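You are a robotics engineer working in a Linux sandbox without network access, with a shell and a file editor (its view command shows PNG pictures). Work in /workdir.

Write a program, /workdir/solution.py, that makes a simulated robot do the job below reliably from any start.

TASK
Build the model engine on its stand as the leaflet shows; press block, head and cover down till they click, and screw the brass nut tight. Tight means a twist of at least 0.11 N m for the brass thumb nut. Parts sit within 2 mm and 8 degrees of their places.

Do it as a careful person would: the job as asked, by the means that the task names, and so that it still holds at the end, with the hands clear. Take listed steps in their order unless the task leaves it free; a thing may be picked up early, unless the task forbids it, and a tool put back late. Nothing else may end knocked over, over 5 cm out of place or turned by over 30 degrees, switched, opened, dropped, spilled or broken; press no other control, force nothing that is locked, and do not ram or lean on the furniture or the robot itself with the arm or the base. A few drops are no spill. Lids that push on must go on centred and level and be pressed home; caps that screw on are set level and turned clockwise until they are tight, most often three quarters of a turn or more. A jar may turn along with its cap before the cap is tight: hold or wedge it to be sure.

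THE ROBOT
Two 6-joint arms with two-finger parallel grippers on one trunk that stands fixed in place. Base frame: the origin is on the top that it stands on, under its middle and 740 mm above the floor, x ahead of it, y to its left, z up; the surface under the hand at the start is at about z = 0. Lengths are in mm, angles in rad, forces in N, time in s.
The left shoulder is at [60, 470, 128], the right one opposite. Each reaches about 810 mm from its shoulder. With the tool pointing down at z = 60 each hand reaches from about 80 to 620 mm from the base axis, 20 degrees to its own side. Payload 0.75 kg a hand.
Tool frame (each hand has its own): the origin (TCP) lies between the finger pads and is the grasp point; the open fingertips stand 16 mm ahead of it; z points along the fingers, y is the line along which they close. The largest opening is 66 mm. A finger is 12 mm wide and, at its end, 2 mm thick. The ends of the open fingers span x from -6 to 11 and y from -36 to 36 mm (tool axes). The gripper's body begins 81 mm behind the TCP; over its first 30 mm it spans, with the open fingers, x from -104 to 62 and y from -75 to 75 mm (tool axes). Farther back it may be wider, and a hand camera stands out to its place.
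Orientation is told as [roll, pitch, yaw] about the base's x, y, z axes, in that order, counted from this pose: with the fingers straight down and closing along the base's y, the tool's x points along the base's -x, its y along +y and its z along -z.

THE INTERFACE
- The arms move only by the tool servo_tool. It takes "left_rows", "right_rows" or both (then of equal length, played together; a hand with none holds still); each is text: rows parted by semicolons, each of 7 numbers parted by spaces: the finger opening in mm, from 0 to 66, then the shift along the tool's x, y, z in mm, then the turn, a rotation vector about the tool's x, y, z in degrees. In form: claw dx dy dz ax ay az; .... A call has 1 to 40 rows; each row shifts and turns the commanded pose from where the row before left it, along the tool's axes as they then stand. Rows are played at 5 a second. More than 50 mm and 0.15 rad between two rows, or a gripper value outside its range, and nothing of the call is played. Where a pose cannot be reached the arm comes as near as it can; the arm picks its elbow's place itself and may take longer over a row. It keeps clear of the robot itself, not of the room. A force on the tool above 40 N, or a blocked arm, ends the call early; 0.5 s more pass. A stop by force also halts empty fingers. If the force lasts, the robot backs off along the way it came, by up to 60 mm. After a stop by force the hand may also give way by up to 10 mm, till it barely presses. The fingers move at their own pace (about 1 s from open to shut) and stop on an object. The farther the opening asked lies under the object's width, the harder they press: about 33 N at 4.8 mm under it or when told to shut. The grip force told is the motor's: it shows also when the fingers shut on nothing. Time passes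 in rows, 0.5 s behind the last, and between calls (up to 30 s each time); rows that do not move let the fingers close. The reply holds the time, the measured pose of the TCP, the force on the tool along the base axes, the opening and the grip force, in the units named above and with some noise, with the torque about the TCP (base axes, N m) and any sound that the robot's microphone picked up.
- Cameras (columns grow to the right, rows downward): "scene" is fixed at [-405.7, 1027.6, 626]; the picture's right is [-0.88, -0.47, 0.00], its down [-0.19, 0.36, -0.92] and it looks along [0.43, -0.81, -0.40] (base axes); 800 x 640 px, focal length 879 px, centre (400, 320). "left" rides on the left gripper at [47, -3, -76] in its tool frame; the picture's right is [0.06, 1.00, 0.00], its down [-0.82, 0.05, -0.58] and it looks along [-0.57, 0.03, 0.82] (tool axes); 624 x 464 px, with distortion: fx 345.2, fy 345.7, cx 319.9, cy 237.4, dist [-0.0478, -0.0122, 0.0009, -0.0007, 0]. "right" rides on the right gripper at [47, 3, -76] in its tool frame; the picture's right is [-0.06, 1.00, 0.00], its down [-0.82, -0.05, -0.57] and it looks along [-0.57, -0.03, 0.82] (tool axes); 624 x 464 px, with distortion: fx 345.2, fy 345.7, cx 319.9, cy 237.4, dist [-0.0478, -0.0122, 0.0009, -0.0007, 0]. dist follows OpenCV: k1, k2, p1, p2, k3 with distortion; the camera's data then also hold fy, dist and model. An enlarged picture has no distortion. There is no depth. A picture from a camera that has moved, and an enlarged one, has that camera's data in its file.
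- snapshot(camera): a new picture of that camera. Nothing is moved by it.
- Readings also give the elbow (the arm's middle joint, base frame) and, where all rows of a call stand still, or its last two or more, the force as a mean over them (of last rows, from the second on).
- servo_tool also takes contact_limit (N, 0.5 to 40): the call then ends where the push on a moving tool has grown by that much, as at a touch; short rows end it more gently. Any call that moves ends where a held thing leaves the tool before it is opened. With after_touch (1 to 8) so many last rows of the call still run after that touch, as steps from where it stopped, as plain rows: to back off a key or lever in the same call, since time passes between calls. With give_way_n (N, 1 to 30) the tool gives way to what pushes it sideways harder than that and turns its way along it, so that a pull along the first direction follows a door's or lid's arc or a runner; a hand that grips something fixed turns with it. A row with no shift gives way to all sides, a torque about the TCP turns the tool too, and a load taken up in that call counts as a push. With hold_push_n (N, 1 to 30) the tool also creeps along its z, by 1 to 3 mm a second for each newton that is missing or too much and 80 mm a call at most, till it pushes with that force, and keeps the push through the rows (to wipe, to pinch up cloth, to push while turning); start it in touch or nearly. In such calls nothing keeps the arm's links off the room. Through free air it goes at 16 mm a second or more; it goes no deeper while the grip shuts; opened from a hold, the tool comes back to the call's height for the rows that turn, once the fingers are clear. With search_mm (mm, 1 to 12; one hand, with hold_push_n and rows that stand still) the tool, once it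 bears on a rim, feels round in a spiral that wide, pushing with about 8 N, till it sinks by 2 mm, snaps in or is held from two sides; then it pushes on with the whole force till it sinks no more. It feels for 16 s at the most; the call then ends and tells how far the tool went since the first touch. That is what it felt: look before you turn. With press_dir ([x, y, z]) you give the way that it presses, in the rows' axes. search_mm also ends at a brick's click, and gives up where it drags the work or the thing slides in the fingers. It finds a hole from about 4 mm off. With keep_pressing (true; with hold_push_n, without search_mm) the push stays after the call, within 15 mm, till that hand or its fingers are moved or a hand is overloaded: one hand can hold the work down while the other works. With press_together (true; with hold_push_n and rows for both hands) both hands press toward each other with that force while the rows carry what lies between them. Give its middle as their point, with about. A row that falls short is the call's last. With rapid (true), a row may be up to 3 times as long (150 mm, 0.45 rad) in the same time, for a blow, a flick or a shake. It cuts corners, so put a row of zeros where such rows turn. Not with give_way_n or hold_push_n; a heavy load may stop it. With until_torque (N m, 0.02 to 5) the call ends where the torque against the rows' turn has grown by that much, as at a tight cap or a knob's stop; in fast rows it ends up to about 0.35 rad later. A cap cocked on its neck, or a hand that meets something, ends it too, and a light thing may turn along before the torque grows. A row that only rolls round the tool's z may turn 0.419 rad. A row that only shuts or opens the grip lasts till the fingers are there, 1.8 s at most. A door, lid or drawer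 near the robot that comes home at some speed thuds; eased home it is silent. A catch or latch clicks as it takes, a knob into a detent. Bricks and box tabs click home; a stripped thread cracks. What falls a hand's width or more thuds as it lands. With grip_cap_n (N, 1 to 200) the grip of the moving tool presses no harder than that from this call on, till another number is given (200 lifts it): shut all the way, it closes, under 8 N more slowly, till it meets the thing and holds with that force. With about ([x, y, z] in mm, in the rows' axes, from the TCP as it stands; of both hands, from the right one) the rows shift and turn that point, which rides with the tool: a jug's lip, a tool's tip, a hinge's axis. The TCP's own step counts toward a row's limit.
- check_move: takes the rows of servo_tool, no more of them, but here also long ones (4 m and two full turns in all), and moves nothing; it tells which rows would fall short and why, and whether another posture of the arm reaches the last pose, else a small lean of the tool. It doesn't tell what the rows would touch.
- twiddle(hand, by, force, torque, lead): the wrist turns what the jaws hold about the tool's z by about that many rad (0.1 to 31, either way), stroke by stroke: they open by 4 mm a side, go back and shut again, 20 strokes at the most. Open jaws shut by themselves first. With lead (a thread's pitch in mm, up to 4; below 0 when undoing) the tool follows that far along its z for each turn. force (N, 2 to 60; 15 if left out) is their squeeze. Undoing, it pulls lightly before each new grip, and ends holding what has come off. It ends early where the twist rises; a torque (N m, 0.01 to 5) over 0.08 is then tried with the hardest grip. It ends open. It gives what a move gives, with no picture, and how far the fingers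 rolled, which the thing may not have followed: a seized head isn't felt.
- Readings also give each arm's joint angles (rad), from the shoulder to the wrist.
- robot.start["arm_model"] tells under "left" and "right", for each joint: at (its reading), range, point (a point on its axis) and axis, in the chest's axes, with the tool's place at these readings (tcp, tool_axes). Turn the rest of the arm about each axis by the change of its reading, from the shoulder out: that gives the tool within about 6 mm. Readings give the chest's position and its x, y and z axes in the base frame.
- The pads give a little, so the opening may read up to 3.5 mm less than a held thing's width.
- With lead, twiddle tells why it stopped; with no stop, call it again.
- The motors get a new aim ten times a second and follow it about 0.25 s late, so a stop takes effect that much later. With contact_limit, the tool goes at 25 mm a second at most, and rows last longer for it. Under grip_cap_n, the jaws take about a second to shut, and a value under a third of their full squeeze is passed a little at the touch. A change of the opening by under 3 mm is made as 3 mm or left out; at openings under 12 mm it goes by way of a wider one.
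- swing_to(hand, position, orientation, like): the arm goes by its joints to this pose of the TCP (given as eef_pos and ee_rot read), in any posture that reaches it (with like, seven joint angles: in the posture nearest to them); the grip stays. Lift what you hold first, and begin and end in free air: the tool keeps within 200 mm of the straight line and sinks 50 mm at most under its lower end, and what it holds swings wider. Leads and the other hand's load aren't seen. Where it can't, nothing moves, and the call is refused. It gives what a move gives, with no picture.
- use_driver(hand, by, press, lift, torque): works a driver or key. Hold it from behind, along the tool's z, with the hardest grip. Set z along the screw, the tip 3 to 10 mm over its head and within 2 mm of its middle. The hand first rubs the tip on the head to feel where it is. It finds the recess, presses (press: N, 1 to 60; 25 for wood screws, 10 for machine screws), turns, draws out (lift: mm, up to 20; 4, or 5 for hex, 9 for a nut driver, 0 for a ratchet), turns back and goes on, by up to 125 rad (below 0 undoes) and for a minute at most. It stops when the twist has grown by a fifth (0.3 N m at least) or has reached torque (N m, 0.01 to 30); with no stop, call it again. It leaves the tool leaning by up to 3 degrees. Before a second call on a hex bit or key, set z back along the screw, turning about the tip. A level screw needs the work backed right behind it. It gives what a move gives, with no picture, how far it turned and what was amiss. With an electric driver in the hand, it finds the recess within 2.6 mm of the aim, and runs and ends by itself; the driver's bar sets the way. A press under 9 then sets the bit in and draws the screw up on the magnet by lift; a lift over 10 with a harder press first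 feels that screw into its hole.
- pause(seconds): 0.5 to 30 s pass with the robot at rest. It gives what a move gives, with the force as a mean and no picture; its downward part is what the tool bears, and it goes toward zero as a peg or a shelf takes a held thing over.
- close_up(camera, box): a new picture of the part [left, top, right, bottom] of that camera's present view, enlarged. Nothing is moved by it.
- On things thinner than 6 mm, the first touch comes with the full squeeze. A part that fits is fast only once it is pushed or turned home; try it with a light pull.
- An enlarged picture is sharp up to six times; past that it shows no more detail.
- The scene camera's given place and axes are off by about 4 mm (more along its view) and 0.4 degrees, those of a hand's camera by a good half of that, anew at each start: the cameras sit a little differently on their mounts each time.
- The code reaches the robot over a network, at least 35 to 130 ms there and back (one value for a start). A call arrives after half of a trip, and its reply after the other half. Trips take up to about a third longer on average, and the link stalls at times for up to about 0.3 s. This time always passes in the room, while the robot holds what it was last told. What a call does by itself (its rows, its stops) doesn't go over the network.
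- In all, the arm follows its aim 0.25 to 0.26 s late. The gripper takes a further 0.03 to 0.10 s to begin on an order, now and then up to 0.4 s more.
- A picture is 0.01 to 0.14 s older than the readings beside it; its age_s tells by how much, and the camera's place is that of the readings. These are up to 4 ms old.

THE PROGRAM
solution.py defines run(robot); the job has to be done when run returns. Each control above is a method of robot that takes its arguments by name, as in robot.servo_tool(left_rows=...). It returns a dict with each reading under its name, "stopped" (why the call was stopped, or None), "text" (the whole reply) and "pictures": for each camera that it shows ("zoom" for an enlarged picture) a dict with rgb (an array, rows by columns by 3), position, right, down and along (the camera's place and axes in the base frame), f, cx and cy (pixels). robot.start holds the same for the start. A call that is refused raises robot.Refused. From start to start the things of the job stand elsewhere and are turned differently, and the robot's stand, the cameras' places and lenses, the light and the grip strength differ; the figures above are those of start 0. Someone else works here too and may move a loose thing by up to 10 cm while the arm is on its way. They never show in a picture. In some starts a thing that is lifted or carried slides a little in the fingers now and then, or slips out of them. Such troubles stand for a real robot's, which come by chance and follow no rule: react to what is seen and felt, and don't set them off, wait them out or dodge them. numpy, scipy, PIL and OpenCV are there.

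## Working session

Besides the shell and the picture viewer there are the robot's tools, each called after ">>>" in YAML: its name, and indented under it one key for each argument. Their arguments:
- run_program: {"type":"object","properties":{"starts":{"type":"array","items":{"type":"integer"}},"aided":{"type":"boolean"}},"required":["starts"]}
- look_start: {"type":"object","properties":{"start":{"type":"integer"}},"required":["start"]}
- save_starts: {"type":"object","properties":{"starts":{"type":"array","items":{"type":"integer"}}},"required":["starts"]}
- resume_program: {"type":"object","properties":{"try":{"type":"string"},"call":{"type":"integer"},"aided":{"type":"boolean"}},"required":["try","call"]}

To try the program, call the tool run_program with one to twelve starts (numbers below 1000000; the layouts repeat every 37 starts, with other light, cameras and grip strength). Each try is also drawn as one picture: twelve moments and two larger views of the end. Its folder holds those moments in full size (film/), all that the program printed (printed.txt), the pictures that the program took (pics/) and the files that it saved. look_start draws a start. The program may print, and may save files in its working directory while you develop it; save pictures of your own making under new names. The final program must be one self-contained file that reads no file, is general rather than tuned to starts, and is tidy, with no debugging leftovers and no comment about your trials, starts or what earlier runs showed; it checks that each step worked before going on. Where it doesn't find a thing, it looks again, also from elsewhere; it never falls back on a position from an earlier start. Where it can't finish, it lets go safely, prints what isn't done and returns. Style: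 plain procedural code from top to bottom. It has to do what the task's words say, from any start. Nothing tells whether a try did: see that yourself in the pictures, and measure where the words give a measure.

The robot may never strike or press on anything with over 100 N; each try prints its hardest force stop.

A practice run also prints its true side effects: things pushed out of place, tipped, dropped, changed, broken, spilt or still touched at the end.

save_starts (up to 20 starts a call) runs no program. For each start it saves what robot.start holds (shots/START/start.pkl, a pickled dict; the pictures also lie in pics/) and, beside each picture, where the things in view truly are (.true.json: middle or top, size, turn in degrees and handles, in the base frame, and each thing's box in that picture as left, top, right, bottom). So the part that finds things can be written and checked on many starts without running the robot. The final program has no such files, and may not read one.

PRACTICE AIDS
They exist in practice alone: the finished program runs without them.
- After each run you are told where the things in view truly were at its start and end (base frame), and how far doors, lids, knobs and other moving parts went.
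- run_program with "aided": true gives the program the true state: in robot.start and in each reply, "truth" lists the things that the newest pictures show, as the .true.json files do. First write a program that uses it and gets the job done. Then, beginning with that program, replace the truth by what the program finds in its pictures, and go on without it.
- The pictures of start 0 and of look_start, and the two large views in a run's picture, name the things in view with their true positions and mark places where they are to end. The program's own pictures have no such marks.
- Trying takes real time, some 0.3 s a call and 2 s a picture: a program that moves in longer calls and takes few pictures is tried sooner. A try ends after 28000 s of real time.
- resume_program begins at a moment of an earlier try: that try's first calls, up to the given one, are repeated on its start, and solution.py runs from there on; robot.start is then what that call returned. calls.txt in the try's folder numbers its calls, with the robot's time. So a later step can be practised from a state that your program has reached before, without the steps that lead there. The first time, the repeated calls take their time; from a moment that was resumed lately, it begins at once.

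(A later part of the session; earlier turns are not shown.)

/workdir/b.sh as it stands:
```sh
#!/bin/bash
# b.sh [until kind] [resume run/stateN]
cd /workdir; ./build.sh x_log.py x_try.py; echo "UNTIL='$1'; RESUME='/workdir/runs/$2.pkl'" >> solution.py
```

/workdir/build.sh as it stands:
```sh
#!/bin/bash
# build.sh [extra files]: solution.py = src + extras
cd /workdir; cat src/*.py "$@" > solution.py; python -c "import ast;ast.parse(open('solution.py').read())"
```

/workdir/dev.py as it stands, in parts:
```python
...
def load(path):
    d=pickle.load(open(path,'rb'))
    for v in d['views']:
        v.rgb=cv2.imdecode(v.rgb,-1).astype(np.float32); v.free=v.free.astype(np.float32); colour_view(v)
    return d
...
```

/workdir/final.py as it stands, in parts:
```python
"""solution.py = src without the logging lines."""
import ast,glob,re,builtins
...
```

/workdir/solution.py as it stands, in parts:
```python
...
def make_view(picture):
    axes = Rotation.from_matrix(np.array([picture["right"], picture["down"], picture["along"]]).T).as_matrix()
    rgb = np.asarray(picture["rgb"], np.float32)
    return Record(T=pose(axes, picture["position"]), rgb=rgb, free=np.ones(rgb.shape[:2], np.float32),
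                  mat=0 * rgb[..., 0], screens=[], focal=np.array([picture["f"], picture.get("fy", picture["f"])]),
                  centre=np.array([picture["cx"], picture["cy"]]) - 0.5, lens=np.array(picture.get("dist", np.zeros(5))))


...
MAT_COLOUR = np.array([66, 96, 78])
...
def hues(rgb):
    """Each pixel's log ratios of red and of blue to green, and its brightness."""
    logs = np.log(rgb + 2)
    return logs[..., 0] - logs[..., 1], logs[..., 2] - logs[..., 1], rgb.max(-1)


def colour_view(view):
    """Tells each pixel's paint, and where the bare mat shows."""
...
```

```bash
cd /workdir && ls runs/065_start214/pics | grep png | awk -F_ '$1>=490 && $1<=600' | tr '\n' ' '; cat runs/065_start214/pics/724_zoom.json; cat src/30_vision.py; sed -n 1,60p x_log.py; cat x_try.py
```

```text
498_left.png 499_zoom.png 501_left.png 502_zoom.png 504_left.png 518_right.png 519_zoom.png 522_right.png 523_zoom.png 525_right.png 527_right.png 529_right.png 531_right.png 533_right.png 535_right.png 538_right.png 540_right.png 542_right.png 544_right.png 546_right.png 548_right.png 551_right.png 552_zoom.png 554_right.png 555_zoom.png 557_right.png 558_zoom.png 560_right.png 561_zoom.png 563_right.png 564_zoom.png 566_right.png 567_zoom.png 569_right.png 570_zoom.png 573_right.png 574_zoom.png 576_right.png 577_zoom.png 579_right.png 580_zoom.png 582_right.png 583_zoom.png 585_right.png 587_right.png 590_right.png 592_right.png 594_right.png 596_right.png 598_right.png 599_zoom.png {"position": [235.0, -61.9, 220.5], "right": [0.9951, -0.0942, 0.0307], "down": [-0.0754, -0.5198, 0.851], "along": [-0.0642, -0.849, -0.5244], "f": 623.9, "cx": 296.5, "cy": 411.6, "age_s": 0.097}# ---------------------------------------------------------------------------------------------------------------------
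# Pictures, and fitting poses to their edges
# ---------------------------------------------------------------------------------------------------------------------

def make_view(picture):
    axes = Rotation.from_matrix(np.array([picture["right"], picture["down"], picture["along"]]).T).as_matrix()
    rgb = np.asarray(picture["rgb"], np.float32)
    return Record(T=pose(axes, picture["position"]), rgb=rgb, free=np.ones(rgb.shape[:2], np.float32),
                  mat=0 * rgb[..., 0], screens=[], focal=np.array([picture["f"], picture.get("fy", picture["f"])]),
                  centre=np.array([picture["cx"], picture["cy"]]) - 0.5, lens=np.array(picture.get("dist", np.zeros(5))))


def project(view, P):
    Q = (P - view.T[:3, 3]) @ view.T[:3, :3]
    depth = np.maximum(Q[..., 2], 1e-3)
    x, y = Q[..., 0] / depth, Q[..., 1] / depth
    if view.lens.any():
        k1, k2, p1, p2 = view.lens[:4]
        x, y = np.clip(x, -9, 9), np.clip(y, -9, 9)
        r2 = np.minimum(x * x + y * y, 2.2)
        gain = 1 + k1 * r2 + k2 * r2 * r2 + 2 * p1 * y + 2 * p2 * x
        x, y = x * gain + p2 * r2, y * gain + p1 * r2
    return np.stack([x, y], -1) * view.focal + view.centre


def sight(view, pixels):
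    """The directions in which these pixels look."""
    flat = (np.reshape(pixels, (-1, 1, 2)) - view.centre) / view.focal
    flat = cv2.undistortPoints(flat, np.eye(3), view.lens)[:, 0]
    return unit(np.c_[flat, np.ones(len(flat))]) @ view.T[:3, :3].T


def sample(image, pixels):
    grid = np.clip(pixels, -9, 9999).reshape(len(pixels), -1, 2).astype(np.float32) if pixels.size else None
    values = cv2.remap(image, grid, None, cv2.INTER_LINEAR) if pixels.size else np.zeros(0)
    return values.reshape(pixels.shape[:-1] + image.shape[2:])


def open_share(P, eye, things, grow=-0.2):
    """The share of the way from the eye to each point that the things leave open."""
    way, share = unit(eye - P), np.ones(len(P))
    for thing in things:
        form, back = SHAPES[thing.kind], inv(thing.T)
        ahead = point(thing.T, form.middle) - eye
        near = ahead @ ahead - (way @ ahead) ** 2 < (form.radius + grow) ** 2
        if near.any():
            entries = pierce(form.solids, apply(back, [eye]), apply(back, P[near]), grow)
            share[near] = np.minimum(share[near], entries.min(0))
    return share


def hidden(P, eye, things):
    return open_share(P, eye, things) < 1


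def marks_in(view, shown, others=()):
    """The marks of the shown things that this view can see: rows of point, direction and look."""
    eye, rows = view.T[:3, 3], []
    for thing in shown:
        form, T = SHAPES[thing.kind], thing.T
        marks = np.vstack([form.marks, contours(form.solids, point(inv(T), eye))])
        rows.append(np.c_[apply(T, marks[:, :3]), marks[:, 3:6] @ T[:3, :3].T, marks[:, 6]])
    marks = np.vstack(rows)
    pixels = project(view, marks[:, :3])
    marks = marks[(sample(view.free, pixels) > 0.99) & ((marks[:, 6] != LIGHT_LINE) | (sample(view.mat, pixels) > 0.9))]
    marks = marks[abs(np.sum(unit(eye - marks[:, :3]) * marks[:, 3:6], 1)) < 0.96]
    return marks[~hidden(marks[:, :3], eye, [*shown, *others, *view.screens])]


def edges_near(view, marks, pivot, doubt):
    """For each mark: its travel across itself for a motion, and the places and strengths of the edges beside it."""
    P, look = marks[:, :3], marks[:, 6:]
    at = project(view, P)
    slopes = np.stack([project(view, P + 0.05 * axis) - at for axis in np.eye(3)], 1) / 0.05
    along = unit(np.einsum("ni,nij->nj", marks[:, 3:6], slopes))
    across = along[:, ::-1] * [1, -1]
    scale = np.maximum(1, 0.17 * view.focal[0] / norm(P - view.T[:3, 3], axis=1))[:, None]
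    rate = np.einsum("nij,nj->ni", slopes, across) / scale
    J = np.c_[rate, np.cross(P - pivot, rate)]
    reach = np.clip(2.5 * np.percentile(np.sqrt(np.sum(J @ doubt * J, 1)), 80), 3, 45)
    steps = np.arange(-int(reach) - 3, int(reach) + 3.1, 0.5)
    path = at[:, None] + (across * scale)[:, None] * steps[:, None]
    sideways = along * scale * np.where(look == LIGHT_LINE, 1.8, 0.9)
    colours = sum(sample(view.rgb, path + k * sideways[:, None]) for k in range(-2, 3)) / 5
    slope = norm(gaussian_filter1d(colours, 1.4, axis=1, order=1), axis=-1) / 2.2
    bend = gaussian_filter1d(colours.mean(-1), 2.4, axis=1, order=2, truncate=6) * 4
    strength = np.where(look == EDGE, slope, np.where(look == DARK_LINE, bend / 2, -1.5 * bend * sample(view.mat, path)))
    clear = gaussian_filter1d(sample(view.free, path), 1.5, axis=1) > 0.95
    before, here, after = strength[:, 3:-5], strength[:, 4:-4], strength[:, 5:-3]
    peaks = np.where((here > before) & (here >= after) & (here > 0.3) & clear[:, 4:-4], here, 0)
    places = steps[4:-4] + np.clip(0.25 * (after - before) / np.maximum(2 * here - before - after, 1e-6), -1, 1)
    best = np.argsort(-peaks, axis=1)[:, :3 + int(reach / 6)]
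    peaks = np.take_along_axis(peaks, best, 1)
    return J, np.take_along_axis(places, best, 1), peaks ** 2 / (1 + peaks ** 2)


def best_motion(J, places, strengths, so_far, doubt, starts):
    """The motion that lays most marks on edges, with its covariance and each mark's support."""
    stiffness = np.linalg.inv(doubt)
    tries = np.random.default_rng(len(J)).normal(size=(starts, 6)) @ np.linalg.cholesky(doubt).T
    tries[0] = 0
    widest = np.clip(0.3 * np.sqrt(np.sum(J @ doubt * J, 1)).mean(), 1.2, 6) if starts > 1 else 1.2
    products = (J[:, :, None] * J[:, None]).reshape(-1, 36)
    for width in np.geomspace(widest, 0.6, 8):
        misses = places - (tries @ J.T)[..., None]
        pulls = strengths * np.exp(-0.5 * np.minimum((misses / width) ** 2, 60))
        nearest = pulls.argmax(-1)[..., None]
        support, miss = (np.take_along_axis(a, nearest, -1)[..., 0] for a in (pulls, misses))
        strain = (tries + so_far) @ stiffness
        keep = np.argsort(np.sum(strain * (tries + so_far), 1) * 0.3 - support.sum(1))[:(len(tries) + 1) // 2]
        weights = support[keep] / (0.6 * width + 0.15) ** 2
        firmness = (weights @ products).reshape(-1, 6, 6) + stiffness
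        tries = tries[keep] + np.linalg.solve(firmness, ((weights * miss[keep]) @ J - strain[keep])[..., None])[..., 0]
    return tries[0], np.linalg.inv(firmness[0]), support[keep[0]]


def fit(observe, T, doubt, sense=1, starts=96):
    """Fits a pose to edges. observe(T) lists pairs of view and marks; sense is -1 where the camera is what moves."""
    result = Record(T=T, doubt=doubt, support=0.0, share=0.0)
    for window, count in [(doubt, starts), (doubt / 6, starts // 8 + 1)] * (starts > 0) + [(doubt * 0, 1)]:
        now = result.T
        found = [edges_near(view, marks, now[:3, 3], window) for view, marks in observe(now) if len(marks)]
        if not found:
            break
        most = max(places.shape[1] for _, places, _ in found)
        J = np.vstack([sense * rates for rates, _, _ in found])
        places, strengths = (np.vstack([np.pad(f[k], ((0, 0), (0, most - f[k].shape[1]))) for f in found])
                             for k in (1, 2))
        motion, left, support = best_motion(J, places, strengths, offset(T, now), doubt, count)
        result = Record(T=nudge(now, motion), doubt=left, support=support.sum(), share=support.mean())
    return result


def fit_thing(kind, T, views, doubt, others=(), starts=96):
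    return fit(lambda at: [(view, marks_in(view, [Record(kind=kind, T=at)], others)) for view in views],
               T, doubt, starts=starts)


import pickle, time
np.set_printoptions(precision=2,suppress=True,linewidth=200,legacy='1.25')
MR=np.repeat([1,1000],3); LOG=Record(n=0,t=0,file=None,robot=None)
def dbg(*a):
    if LOG.file is None: LOG.file=open('dbg.txt','w')
    print('[%d %.0f]'%(LOG.n,LOG.t),*a,file=LOG.file,flush=True)
class Logged:
    def __init__(s,robot): s.r=robot; s.start=robot.start; s.Refused=robot.Refused; s.f=open('log.pkl','wb'); s.truth=[]; s.note('start',{},robot.start); LOG.robot=s
    def note(s,name,k,r):
        r=dict(r); LOG.t=r.get('t',LOG.t); s.truth=r.get('truth',s.truth)
        if r.get('pictures'): r['pictures']={c:{**p,'rgb':cv2.imencode('.png',p['rgb'],[cv2.IMWRITE_PNG_COMPRESSION,1])[1]} for c,p in r['pictures'].items()}
        pickle.dump((name,k,r),s.f); s.f.flush()
    def __getattr__(s,name):
        def f(**k):
            r=getattr(s.r,name)(**k); LOG.n+=1; s.note(name,k,r); return r
        return f
def show(tag,views,thing):
    for k,v in enumerate(views):
        im=np.clip(v.rgb,0,255).astype(np.uint8)[:,:,::-1].copy()
        m=marks_in(v,[thing])
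        for a in project(v,m[:,:3]): cv2.circle(im,tuple((a*16).astype(int).tolist()),20,(255,0,255),-1,cv2.LINE_AA,4)
        cv2.putText(im,'%d %s %s'%(LOG.n,tag,thing.kind),(3,24),0,.9,(0,255,255),2)
        cv2.imwrite('s%04d_%d_%s_%s.jpg'%(LOG.n,k,tag,thing.kind),im)
import zlib
def pack_view(v): return Record(**{**vars(v),'rgb':cv2.imencode('.jpg',np.clip(v.rgb,0,255).astype(np.uint8),[cv2.IMWRITE_JPEG_QUALITY,97,cv2.IMWRITE_JPEG_SAMPLING_FACTOR,cv2.IMWRITE_JPEG_SAMPLING_FACTOR_444])[1]})
def dump_case(tag,**k):
    k['views']=[pack_view(v) for v in k['views']]; k['truth']=LOG.robot.truth
    open('c%04d_%s.pkl'%(LOG.n,tag),'wb').write(zlib.compress(pickle.dumps(k),1))
import os
_run,_persist,_set_up=run,persist,set_up
def save_state(arms):
    pickle.dump(([Record(**{k:v for k,v in vars(a).items() if k not in('robot','other','things')}) for a in arms],arms[0].things),open('state%d.pkl'%LOG.n,'wb'))
def persist(tries,work,arms,*d):
    if d and any(t.kind==d[0] and np.allclose(t.seat,d[1]) for t in engine(arms[0].things)): return True
    kind=d[0] if d else work.__name__
    if kind=='get_bearings' and LOG.n>10: return True
    for a in arms: a.eye.rgb=a.eye.rgb.astype(np.uint8)
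    dbg('=== STEP',kind); save_state(arms)
    if kind==UNTIL: return False
    return _persist(min(tries,TRIES),work,arms,*d)
TRIES=99
def EXP(*a): pass
_find,_refit,_take_stock,_track_engine=find,refit,take_stock,track_engine
def find(kind,views,things,seeds):
    if len(views)<4: dump_case('find_'+kind,kind=kind,views=views,things=things,seeds=seeds)
    return _find(kind,views,things,seeds)
def refit(thing,guesses,pivot,doubt,views,things):
    import inspect as I
    dump_case(I.stack()[1].function+'_'+thing.kind,thing=thing,guesses=guesses,pivot=pivot,doubt=doubt,views=views,things=things)
    return _refit(thing,guesses,pivot,doubt,views,things)
def take_stock(things,views,low,high):
    dump_case('stock',things=things,views=views,low=low,high=high); return _take_stock(things,views,low,high)
def track_engine(things,views):
    dump_case('engine',things=things,views=views); return _track_engine(things,views)
def set_up(robot):
    if not robot.start['t']: return _set_up(robot)
    A,things=pickle.load(open(RESUME,'rb')); LOG.n=int(RESUME.split('state')[1][:-4])
    for a,o in zip(A,A[::-1]): a.robot,a.other,a.things,a.berth=robot,o,things,getattr(a,"berth",0)
    return A
def run(robot):
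    robot.start.setdefault('t',1)
    try: _run(Logged(robot))
    except Exception:
        import traceback; dbg('CRASH',traceback.format_exc()); print('CRASH')
    import resource; dbg('END cpu %.0f mem %d'%(time.process_time(),resource.getrusage(0).ru_maxrss/1024))
UNTIL=RESUME=None
```

```bash
cd /workdir && grep -n "def cam\|def nut\|nut=\|cam=" -A14 src/20_parts.py | head -80; cat zm.py
```

```text
49:def cam_shape():
50-    lobes = [rod(4.85, -2, 2, DARK, at=turn(Z * np.pi * quarter / 2) @ shift(1.2, 0, z + s * 3.5))
51-             for z, quarter in zip(BORES, (0, 3, 1, 2)) for s in SIDES]
52-    collars = [rod(6.05, s * 49.5 - 1.5, s * 49.5 + 1.5, STEEL) for s in SIDES]
53-    return shape(rod(3.55, -58.8, 68, STEEL), rod(10.9, 68, 76, BRASS), *lobes, *collars)
54-
55-
56-def block_shape():
57-    bores = [ring(12.4, shift(x, 0, 66)) for x in BORES]
58-    plugs = [rod(5.8, 27, 27.6, BRASS, at=shift(x, 0, 44.6) @ turn(X * np.pi / 2), rims=(1,)) for x in BORES]
59-    _, *outside = box((-66, -27, 0), (66, 27, 66), BLUE)
60-    inside = [slab((-66, a, 0), (66, b, top))[0] for a, b, top in ((-27, -12.4, 66), (-27, 27, 64.5), (12.4, 27, 66))]
61-    return shape(outside, inside, frame((-56, -21, 0), (56, 21, 0)), *bores, *plugs, dowels(66))
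62-
63-
--
97:def nut_shape():
98-    return shape(lathe([(12.4, -2.5), (13, -1.8), (13, 5.7), (12.4, 6.5)], BRASS, rims=(1, 3)),
99-                 rod(6, -6.5, -2.5, BRASS, rims=(0,)), *[ring(2.8, shift(0, 0, s * 6.5)) for s in SIDES])
100-
101-
102-def room_shape():
103-    """The table, the board under the mat, and the space behind the leaflet that the arms stay out of."""
104-    return shape(slab((-900, -600, -60), (900, 600, TABLE)), slab((*-MAT - 2, TABLE), (*MAT + 2, 0)),
105-                 slab((-900, 380, TABLE), (900, 600, 900)), slab((-900, 170, 520), (900, 600, 900)))
106-
107-
108-def robot_shape():
109-    """The arms' feet, the camera mast and the bounds of the room on both sides, in the robot's base frame."""
110-    feet = [lathe([(112, 0), (112, 22), (66, 22), (66, 85), (50, 85), (50, 160)], DARK, at=shift(60, s * 470, 0), rims=())
111-            for s in SIDES]
--
141:              cam=cam_shape(), cover=cover_shape(), boot=boot_shape(), cleaner=cleaner_shape(), nut=nut_shape(),
142-              finger=finger_shape(), palm=palm_shape(), forearm=shape(rod(45, 0, 300)))
143-
144-
import sys,glob,cv2,numpy as np
d,a,b,pat,cols,w=sys.argv[1],int(sys.argv[2]),int(sys.argv[3]),sys.argv[4],int(sys.argv[5]),int(sys.argv[6])
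fs=[f for f in sorted(glob.glob(f'runs/{d}/pics/*{pat}.png'),key=lambda f:int(f.split('/')[-1].split('_')[0])) if a<=int(f.split('/')[-1].split('_')[0])<=b][:48]
A=[]
for f in fs:
    im=cv2.resize(cv2.imread(f),(w,w*464//624),interpolation=cv2.INTER_AREA); cv2.putText(im,f.split('/')[-1][:-4],(5,15),0,0.5,(0,255,255),1); A.append(im)
while len(A)%cols: A.append(0*A[0])
cv2.imwrite(sys.argv[7],np.vstack([np.hstack(A[k:k+cols]) for k in range(0,len(A),cols)]))
```

```bash
cd /workdir && cat > pv.py <<'EOF'
import sys,glob,cv2,json,numpy as np
import importlib.util
exec(open('solution.py').read())
d,a,b,out=sys.argv[1],int(sys.argv[2]),int(sys.argv[3]),sys.argv[4]
fs=sorted(glob.glob(f'runs/{d}/pics/*.png'),key=lambda f:int(f.split('/')[-1].split('_')[0]))
gain={'left':np.ones(3),'right':np.ones(3)}; last='left'; A=[]
PAL=np.array([(255,0,255),(0,160,0),(220,190,150),(120,70,20),(0,0,255),(255,0,0),(255,128,0),(255,255,0),(160,160,0),(200,200,200),(20,20,20),(0,255,255)],np.uint8)
for f in fs:
    n,cam=f.split('/')[-1][:-4].split('_'); n=int(n)
    if n<a-40 or n>b or cam=='scene': continue
    rgb=cv2.imread(f)[:,:,::-1].astype(np.float32)
    if cam!='zoom':
        last=cam; red,blue,light=hues(rgb)
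        green=(abs(red + 0.38) < 0.16) & (abs(blue + 0.22) < 0.2) & (light > 40)
        if green.mean()>0.05: gain[cam]=MAT_COLOUR/np.median(rgb[green],axis=0)
        if n>=a: print(n,cam,'%.2f'%green.mean(),gain[cam].round(2))
    elif n>=a:
        j=json.load(open(f[:-4]+'.json')); j['rgb']=rgb*np.float32(gain[last]); v=make_view(j); colour_view(v)
        im=np.hstack([np.clip(v.rgb,0,255).astype(np.uint8),PAL[v.paints]])[:,:,::-1].copy()
        cv2.putText(im,str(n),(5,25),0,0.9,(0,255,255),2); A.append(cv2.resize(im,None,fx=0.7,fy=0.7,interpolation=cv2.INTER_AREA))
A=A[:8]
while len(A)%2: A.append(0*A[0])
cv2.imwrite(out,np.vstack([np.hstack(A[k:k+2]) for k in range(0,len(A),2)]))
EOF
grep -n "PLAIN, " src/*.py | head -3; python pv.py 065_start214 515 572 v/a.png
```

```text
src/10_shape.py:6:PLAIN, GREEN, WOOD, BROWN, BLUE, RED, ORANGE, YELLOW, BRASS, GREY, DARK, STEEL = range(12)
src/10_shape.py:48:def lathe(profile, side=PLAIN, face=None, at=np.eye(4), rims=None):
src/10_shape.py:71:def rod(radius, z0, z1, side=PLAIN, face=None, at=np.eye(4), rims=None):
518 right 0.19 [1.06 1.05 1.04]
522 right 0.31 [0.9  0.9  0.89]
525 right 0.16 [0.96 0.96 0.94]
527 right 0.16 [0.94 0.94 0.93]
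529 right 0.15 [1.   0.98 0.96]
531 right 0.16 [0.96 0.95 0.94]
533 right 0.08 [0.96 0.93 0.93]
535 right 0.23 [1.03 1.04 1.01]
538 right 0.17 [0.89 0.89 0.87]
540 right 0.18 [0.94 0.93 0.92]
542 right 0.08 [1.02 1.01 0.99]
544 right 0.17 [0.94 0.95 0.93]
546 right 0.18 [0.94 0.95 0.94]
548 right 0.09 [0.99 0.99 0.98]
551 right 0.23 [1.   0.99 0.98]
554 right 0.22 [0.94 0.93 0.92]
557 right 0.18 [0.96 0.94 0.93]
560 right 0.16 [1.06 1.05 1.04]
563 right 0.18 [0.97 0.98 0.96]
566 right 0.35 [0.93 0.93 0.91]
569 right 0.20 [1.03 1.02 1.  ]
```

View /workdir/v/a.png

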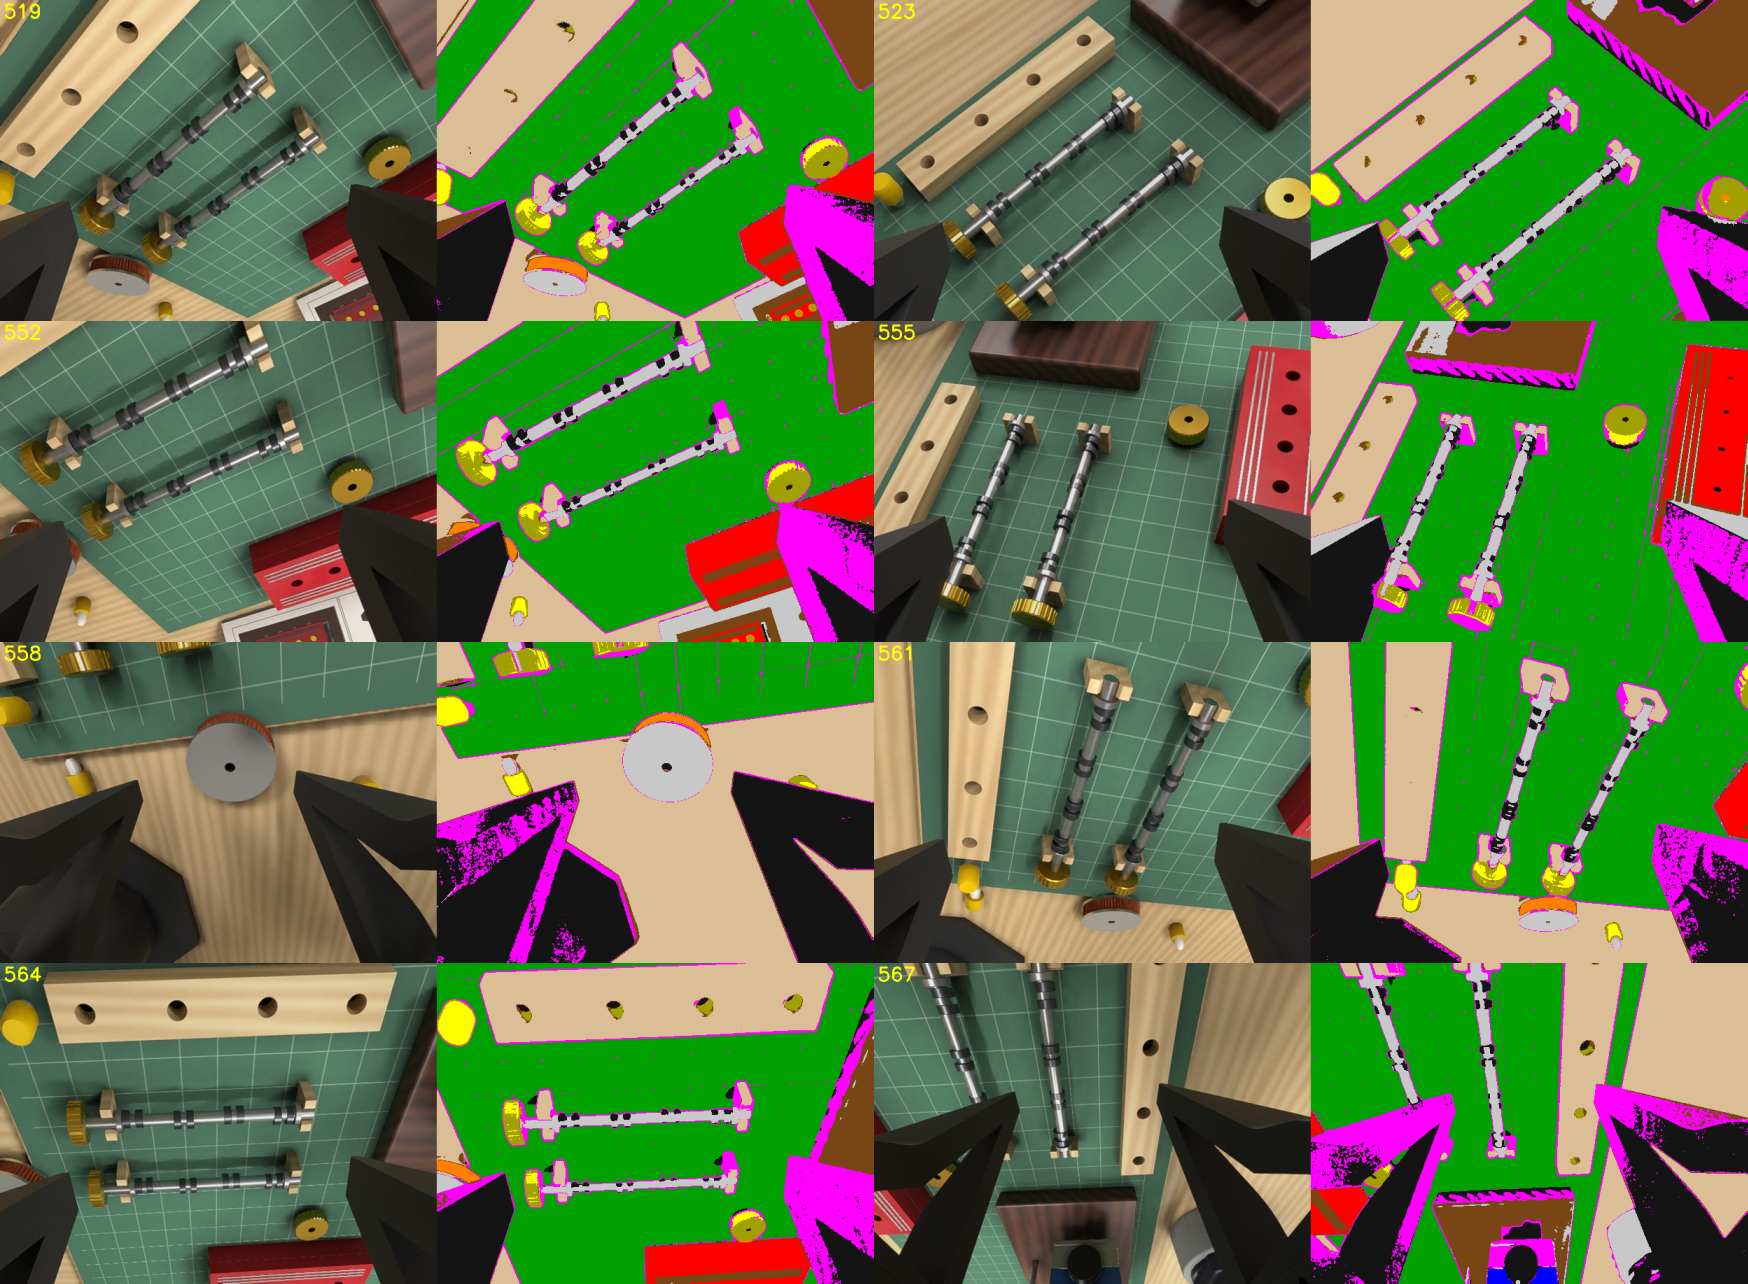

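```bash
cd /workdir && ./b.sh cover && tail -2 solution.py
```

```text
UNTIL=RESUME=None
UNTIL='cover'; RESUME='/workdir/runs/.pkl'
```

>>> run_program:
  starts: [214]

```text
start 214: the program ran to its end; ended at 1219 s after 789 calls; force stops 0; side effects: none; picture: runs/066_start214/film.png
truly, at the start (base frame, mm): crankshaft middle [185.0, 223.0, 34.0], turned -90.0 degrees; piston middle [112.0, 290.0, 36.0], turned -90.0 degrees; piston middle [84.0, 248.0, 22.0], turned -171.0 degrees; piston middle [238.0, 306.0, 22.0], turned -5.0 degrees; piston middle [59.0, 177.0, 23.0], turned 118.0 degrees; camshaft middle [158.0, -208.0, 25.0], turned -90.0 degrees; camshaft middle [208.0, -208.0, 25.0], turned -90.0 degrees; spark plug boot middle [233.0, 168.0, 23.0], turned -136.0 degrees; spark plug boot middle [294.0, -356.0, 13.0], turned -60.0 degrees; air cleaner middle [220.0, -329.0, 13.0], turned -82.0 degrees; cylinder block middle [290.0, 223.0, 48.0], turned -90.0 degrees; cylinder head middle [311.0, 45.0, 39.0], turned -90.0 degrees; cam cover middle [320.0, -135.0, 24.0], turned -90.0 degrees; brass thumb nut middle [264.0, -122.0, 17.0], turned 177.0 degrees; engine leaflet middle [489.0, -58.0, 133.0], turned -92.0 degrees; engine project board middle [220.0, 5.0, 20.0], turned -90.0 degrees
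truly, at the end (base frame, mm): crankshaft middle [148.0, 5.0, 68.0], turned -90.0 degrees; camshaft middle [134.0, -4.0, 167.0], turned -90.0 degrees; camshaft middle [162.0, -5.0, 167.0], turned -90.0 degrees; spark plug boot middle [233.0, 168.0, 23.0], turned -136.0 degrees; spark plug boot middle [294.0, -356.0, 13.0], turned -60.0 degrees; spark plug boot middle [103.0, -285.0, 23.0], turned -124.0 degrees; spark plug boot middle [108.0, -330.0, 7.0], turned 1.0 degrees; air cleaner middle [220.0, -329.0, 13.0], turned -82.0 degrees; cylinder block middle [148.0, 5.0, 106.0], turned -90.0 degrees; cylinder head middle [171.0, 5.0, 163.0], turned -90.0 degrees; cam cover middle [320.0, -135.0, 24.0], turned -90.0 degrees; brass thumb nut middle [264.0, -122.0, 17.0], turned 177.0 degrees; engine leaflet middle [489.0, -58.0, 133.0], turned -92.0 degrees; folded blue t-shirt middle [160.0, 703.0, 31.0], turned -89.0 degrees
Setback: the crank has slipped from the fingers
Setback: something is under the left hand
Setback: the block has slipped from the fingers
The block has clicked home.
The head has clicked home.
Not fitted: cover, boot, boot, boot, boot, cleaner, nut
The nut is not tight.
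```

```bash
cd /workdir; grep -n "stock\|stray" runs/066_start214/dbg.txt | head -60; awk '/=== STEP cam/{f=1} f' runs/066_start214/dbg.txt | cut -c1-170 | head -70
```

```text
17:[33 50] stock block [-218.19   70.03    0.68] [0.47 0.8  0.59]
18:[33 50] stock cover [139.63 100.35   0.02] [0.39 0.52 0.74]
19:[33 50] stock head [-40.25  68.16  -1.08] [0.55 0.77 0.71]
20:[33 50] stock crank [-218.36  -34.96   24.33] [0.3  0.48 0.63]
21:[33 50] stock cleaner [333.82   0.28   3.43] [0.5  0.76 0.67]
22:[33 50] stock cam [204.82 -62.02  14.75] [0.39 0.7  0.56]
23:[33 50] stock cam [204.76 -12.04  14.96] [0.39 0.69 0.57]
24:[33 50] stock piston [-172.35 -161.14   13.59] [0.42 0.66 0.65]
25:[33 50] stock piston [-285.69 -108.14   26.3 ] [0.35 0.65 0.55]
26:[33 50] stock piston [-243.41 -135.88   11.96] [0.28 0.58 0.5 ]
27:[33 50] stock piston [-301.25   17.9    11.84] [0.35 0.79 0.45]
28:[33 50] stock nut [126.51  43.82   6.46] [0.63 0.84 0.75]
29:[33 50] stock boot [ 289.85 -117.03   12.77] [0.46 0.76 0.6 ]
30:[33 50] stock boot [-163.01   13.2    13.4 ] [0.41 0.69 0.6 ]
31:[33 50] stock boot [ 335.85 -112.64   -4.89] [0.33 0.52 0.64]
32:[33 50] stock boot [361.39  74.51   2.46] [0.27 0.43 0.63]
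49:[58 122] stray? crank [-102.97  -45.14  106.57] True
58:[71 141] stock crank [-172.49  -34.49   39.04] [0.3  0.45 0.68]
183:[243 408] stock block [-197.51   75.97    0.55] [0.53 0.85 0.63]
259:[339 551] stray? piston [-285.69 -108.14   26.3 ] False
288:[382 613] stray? nut [126.51  43.82   6.46] False
417:[561 878] stray? boot [ 289.85 -117.03   12.77] False
[681 1042] === STEP cam
[684 1055] locate right True 0.87 546 False [ 0.86  0.33 -0.18  2.    0.03 -0.11] 1.5 1
[687 1060] locate right True 0.81 734 False [ 0.82  0.52  1.16  4.47 -0.51 -0.65] 2.4 1
[688 1060] examine cam [  0.71   0.61 362.43  -0.  ] [204.82 -12.12  15.3 ] [ 0.05 -0.08  0.34]
[688 1060] inspect [ 205.1    46.01 -141.71] tilt 0.003
[688 1060] PLAN cam 1.7 right 10 [-0. -0. -1.] True
[690 1070] locate right True 0.78 601 False [-0.02 -0.13 -0.32  1.3   0.62  0.32] 0.8 1
[691 1070] refit cam 1 0.58 150 [ 0.07  0.12  0.18  2.32 -6.94  0.76]
[693 1074]   miss 1.49
[694 1075]   miss 0.55
[695 1077]   miss 0.96
[696 1078]   miss 0.50
[696 1078] take [ 0.16 -0.44  0.58  0.22  3.2   1.11]
[698 1081] width 10.1 14.3
[699 1083] put 2.1593017809669526
[702 1091] locate right True 0.81 339 False [ 0.16  0.22  0.65  1.17  0.05 -2.92] 1.7 1
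[704 1091] locate left True 0.79 914 False [-0.03 -0.49  0.48 -0.48 -0.66  1.06] 1.2 1
[705 1091] refit cam 2 0.60 303 [-0.06  0.18 -0.24 -2.22  9.53  2.27]
[706 1094]   miss 2.13
[708 1096] locate right True 0.82 315 False [ 0.16 -0.04 -0.65 -0.   -0.15  0.16] 2.3 1
[710 1096] locate left True 0.79 907 False [ 0.55 -0.34  0.44 -0.84 -2.43 -0.85] 5.6 1
[711 1096] refit cam 2 0.55 268 [-0.02  0.06  0.1   5.97  1.93 -1.31]
[711 1096]   miss 0.62
[712 1099]   miss 0.71
[713 1100]   miss 0.31
[714 1102] down 9 [ 0.9   0.08  7.9  -0.05 -7.32  0.14] 4.1   feet [0.97 0.08 7.92]
[715 1103] down 3.9000000000000004 [ 0.71  0.19  0.71 -1.31 -5.43 -0.38] 3.0   feet [0.76 0.17 0.73]
[716 1105] down -1.2 [ 0.8  -0.01  0.22 -1.67 -2.36  4.5 ] 1.2   feet [ 0.83 -0.02  0.23]
[720 1109] spare 8.75
[726 1121] locate right True 0.67 970 False [-0.3   0.23 -0.36  0.74 -1.15 -2.21] 1.3 1
[729 1126] locate right True 0.69 945 False [ 0.23 -0.04  0.86  1.48 -0.98 -1.08] 1.6 1
[730 1126] engine 0.58 773 [-0.3  -0.13 -1.15]
[730 1126] refit cam 2 0.55 324 [  0.27  -0.38  -0.24 294.61  -3.27   1.24]
[730 1126] inspect [ 1.1  -0.35  0.  ] tilt 0.007
[730 1126] === STEP cam
[732 1130] locate right True 0.73 488 False [-0.41  0.28  0.02  0.98 -1.49  0.14] 1.0 1
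[735 1134] locate right True 0.82 699 False [-0.24 -0.38  0.57  0.28  3.53 -0.  ] 1.5 1
[736 1134] examine cam [  0.71   0.61 342.64   0.  ] [204.58 -61.55  15.36] [-0.23  0.47  0.61]
[736 1134] inspect [ 204.9    24.57 -141.61] tilt 0.004
[736 1134] PLAN cam 1.8 right 10 [ 0. -0. -1.] True
[738 1144] locate right True 0.77 600 False [ 0.2  -0.08 -0.14  0.62  0.15 -0.  ] 0.5 1
[739 1144] refit cam 1 0.57 145 [ 0.05 -0.41  0.3   1.7   0.36  1.91]
[742 1151]   miss 0.73
[743 1153]   miss 0.88
[744 1154]   miss 1.75
[745 1155]   miss 1.61
[746 1156]   miss 0.68
[746 1156] take [-0.4  -0.49  0.19  0.63  6.46  2.5 ]
[748 1159] width 10.1 13.1
[749 1161] put 1.8857988934522754
[752 1170] locate right True 0.63 368 False [-0.9   0.37  0.49 -0.24 -1.71 -3.55] 2.4 1
[754 1170] locate left True 0.70 1241 False [-0.55  0.23 -0.52 -0.08  1.64 -0.79] 1.9 1
[755 1170] refit cam 2 0.55 271 [ 1.01  0.05 -0.63 -2.9   4.82  2.34]
[756 1174]   miss 2.92
[758 1175] locate right True 0.59 303 False [ 0.5   0.04 -0.08 -1.59 -0.2  -0.64] 2.1 1
[760 1175] locate left True 0.73 1112 False [ 0.04 -0.26  0.04  0.13 -0.54 -0.06] 1.4 1
[761 1175] refit cam 2 0.56 274 [  0.03   0.02   0.11 -13.43   2.97  -0.68]
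[761 1175]   miss 1.86
[762 1179]   miss 0.67
[763 1180]   miss 1.32
[764 1181]   miss 1.32
[765 1182]   miss 0.77
[766 1183]   miss 1.60
[767 1184]   miss 1.05
[768 1185]   miss 1.04
[769 1186]   miss 0.97
[770 1187]   miss 0.91
[772 1190] down 9 [-0.18  0.51  8.91  1.19  6.53  0.17] 3.9   feet [-0.24  0.52  8.89]
[773 1191] down 3.9000000000000004 [0.13 0.51 4.31 1.43 4.58 1.92] 3.8   feet [0.08 0.53 4.3 ]
[774 1193] down -1.2 [-0.06  0.52  0.31  2.77  9.8   1.56] 3.2   feet [-0.17  0.55  0.28]
```

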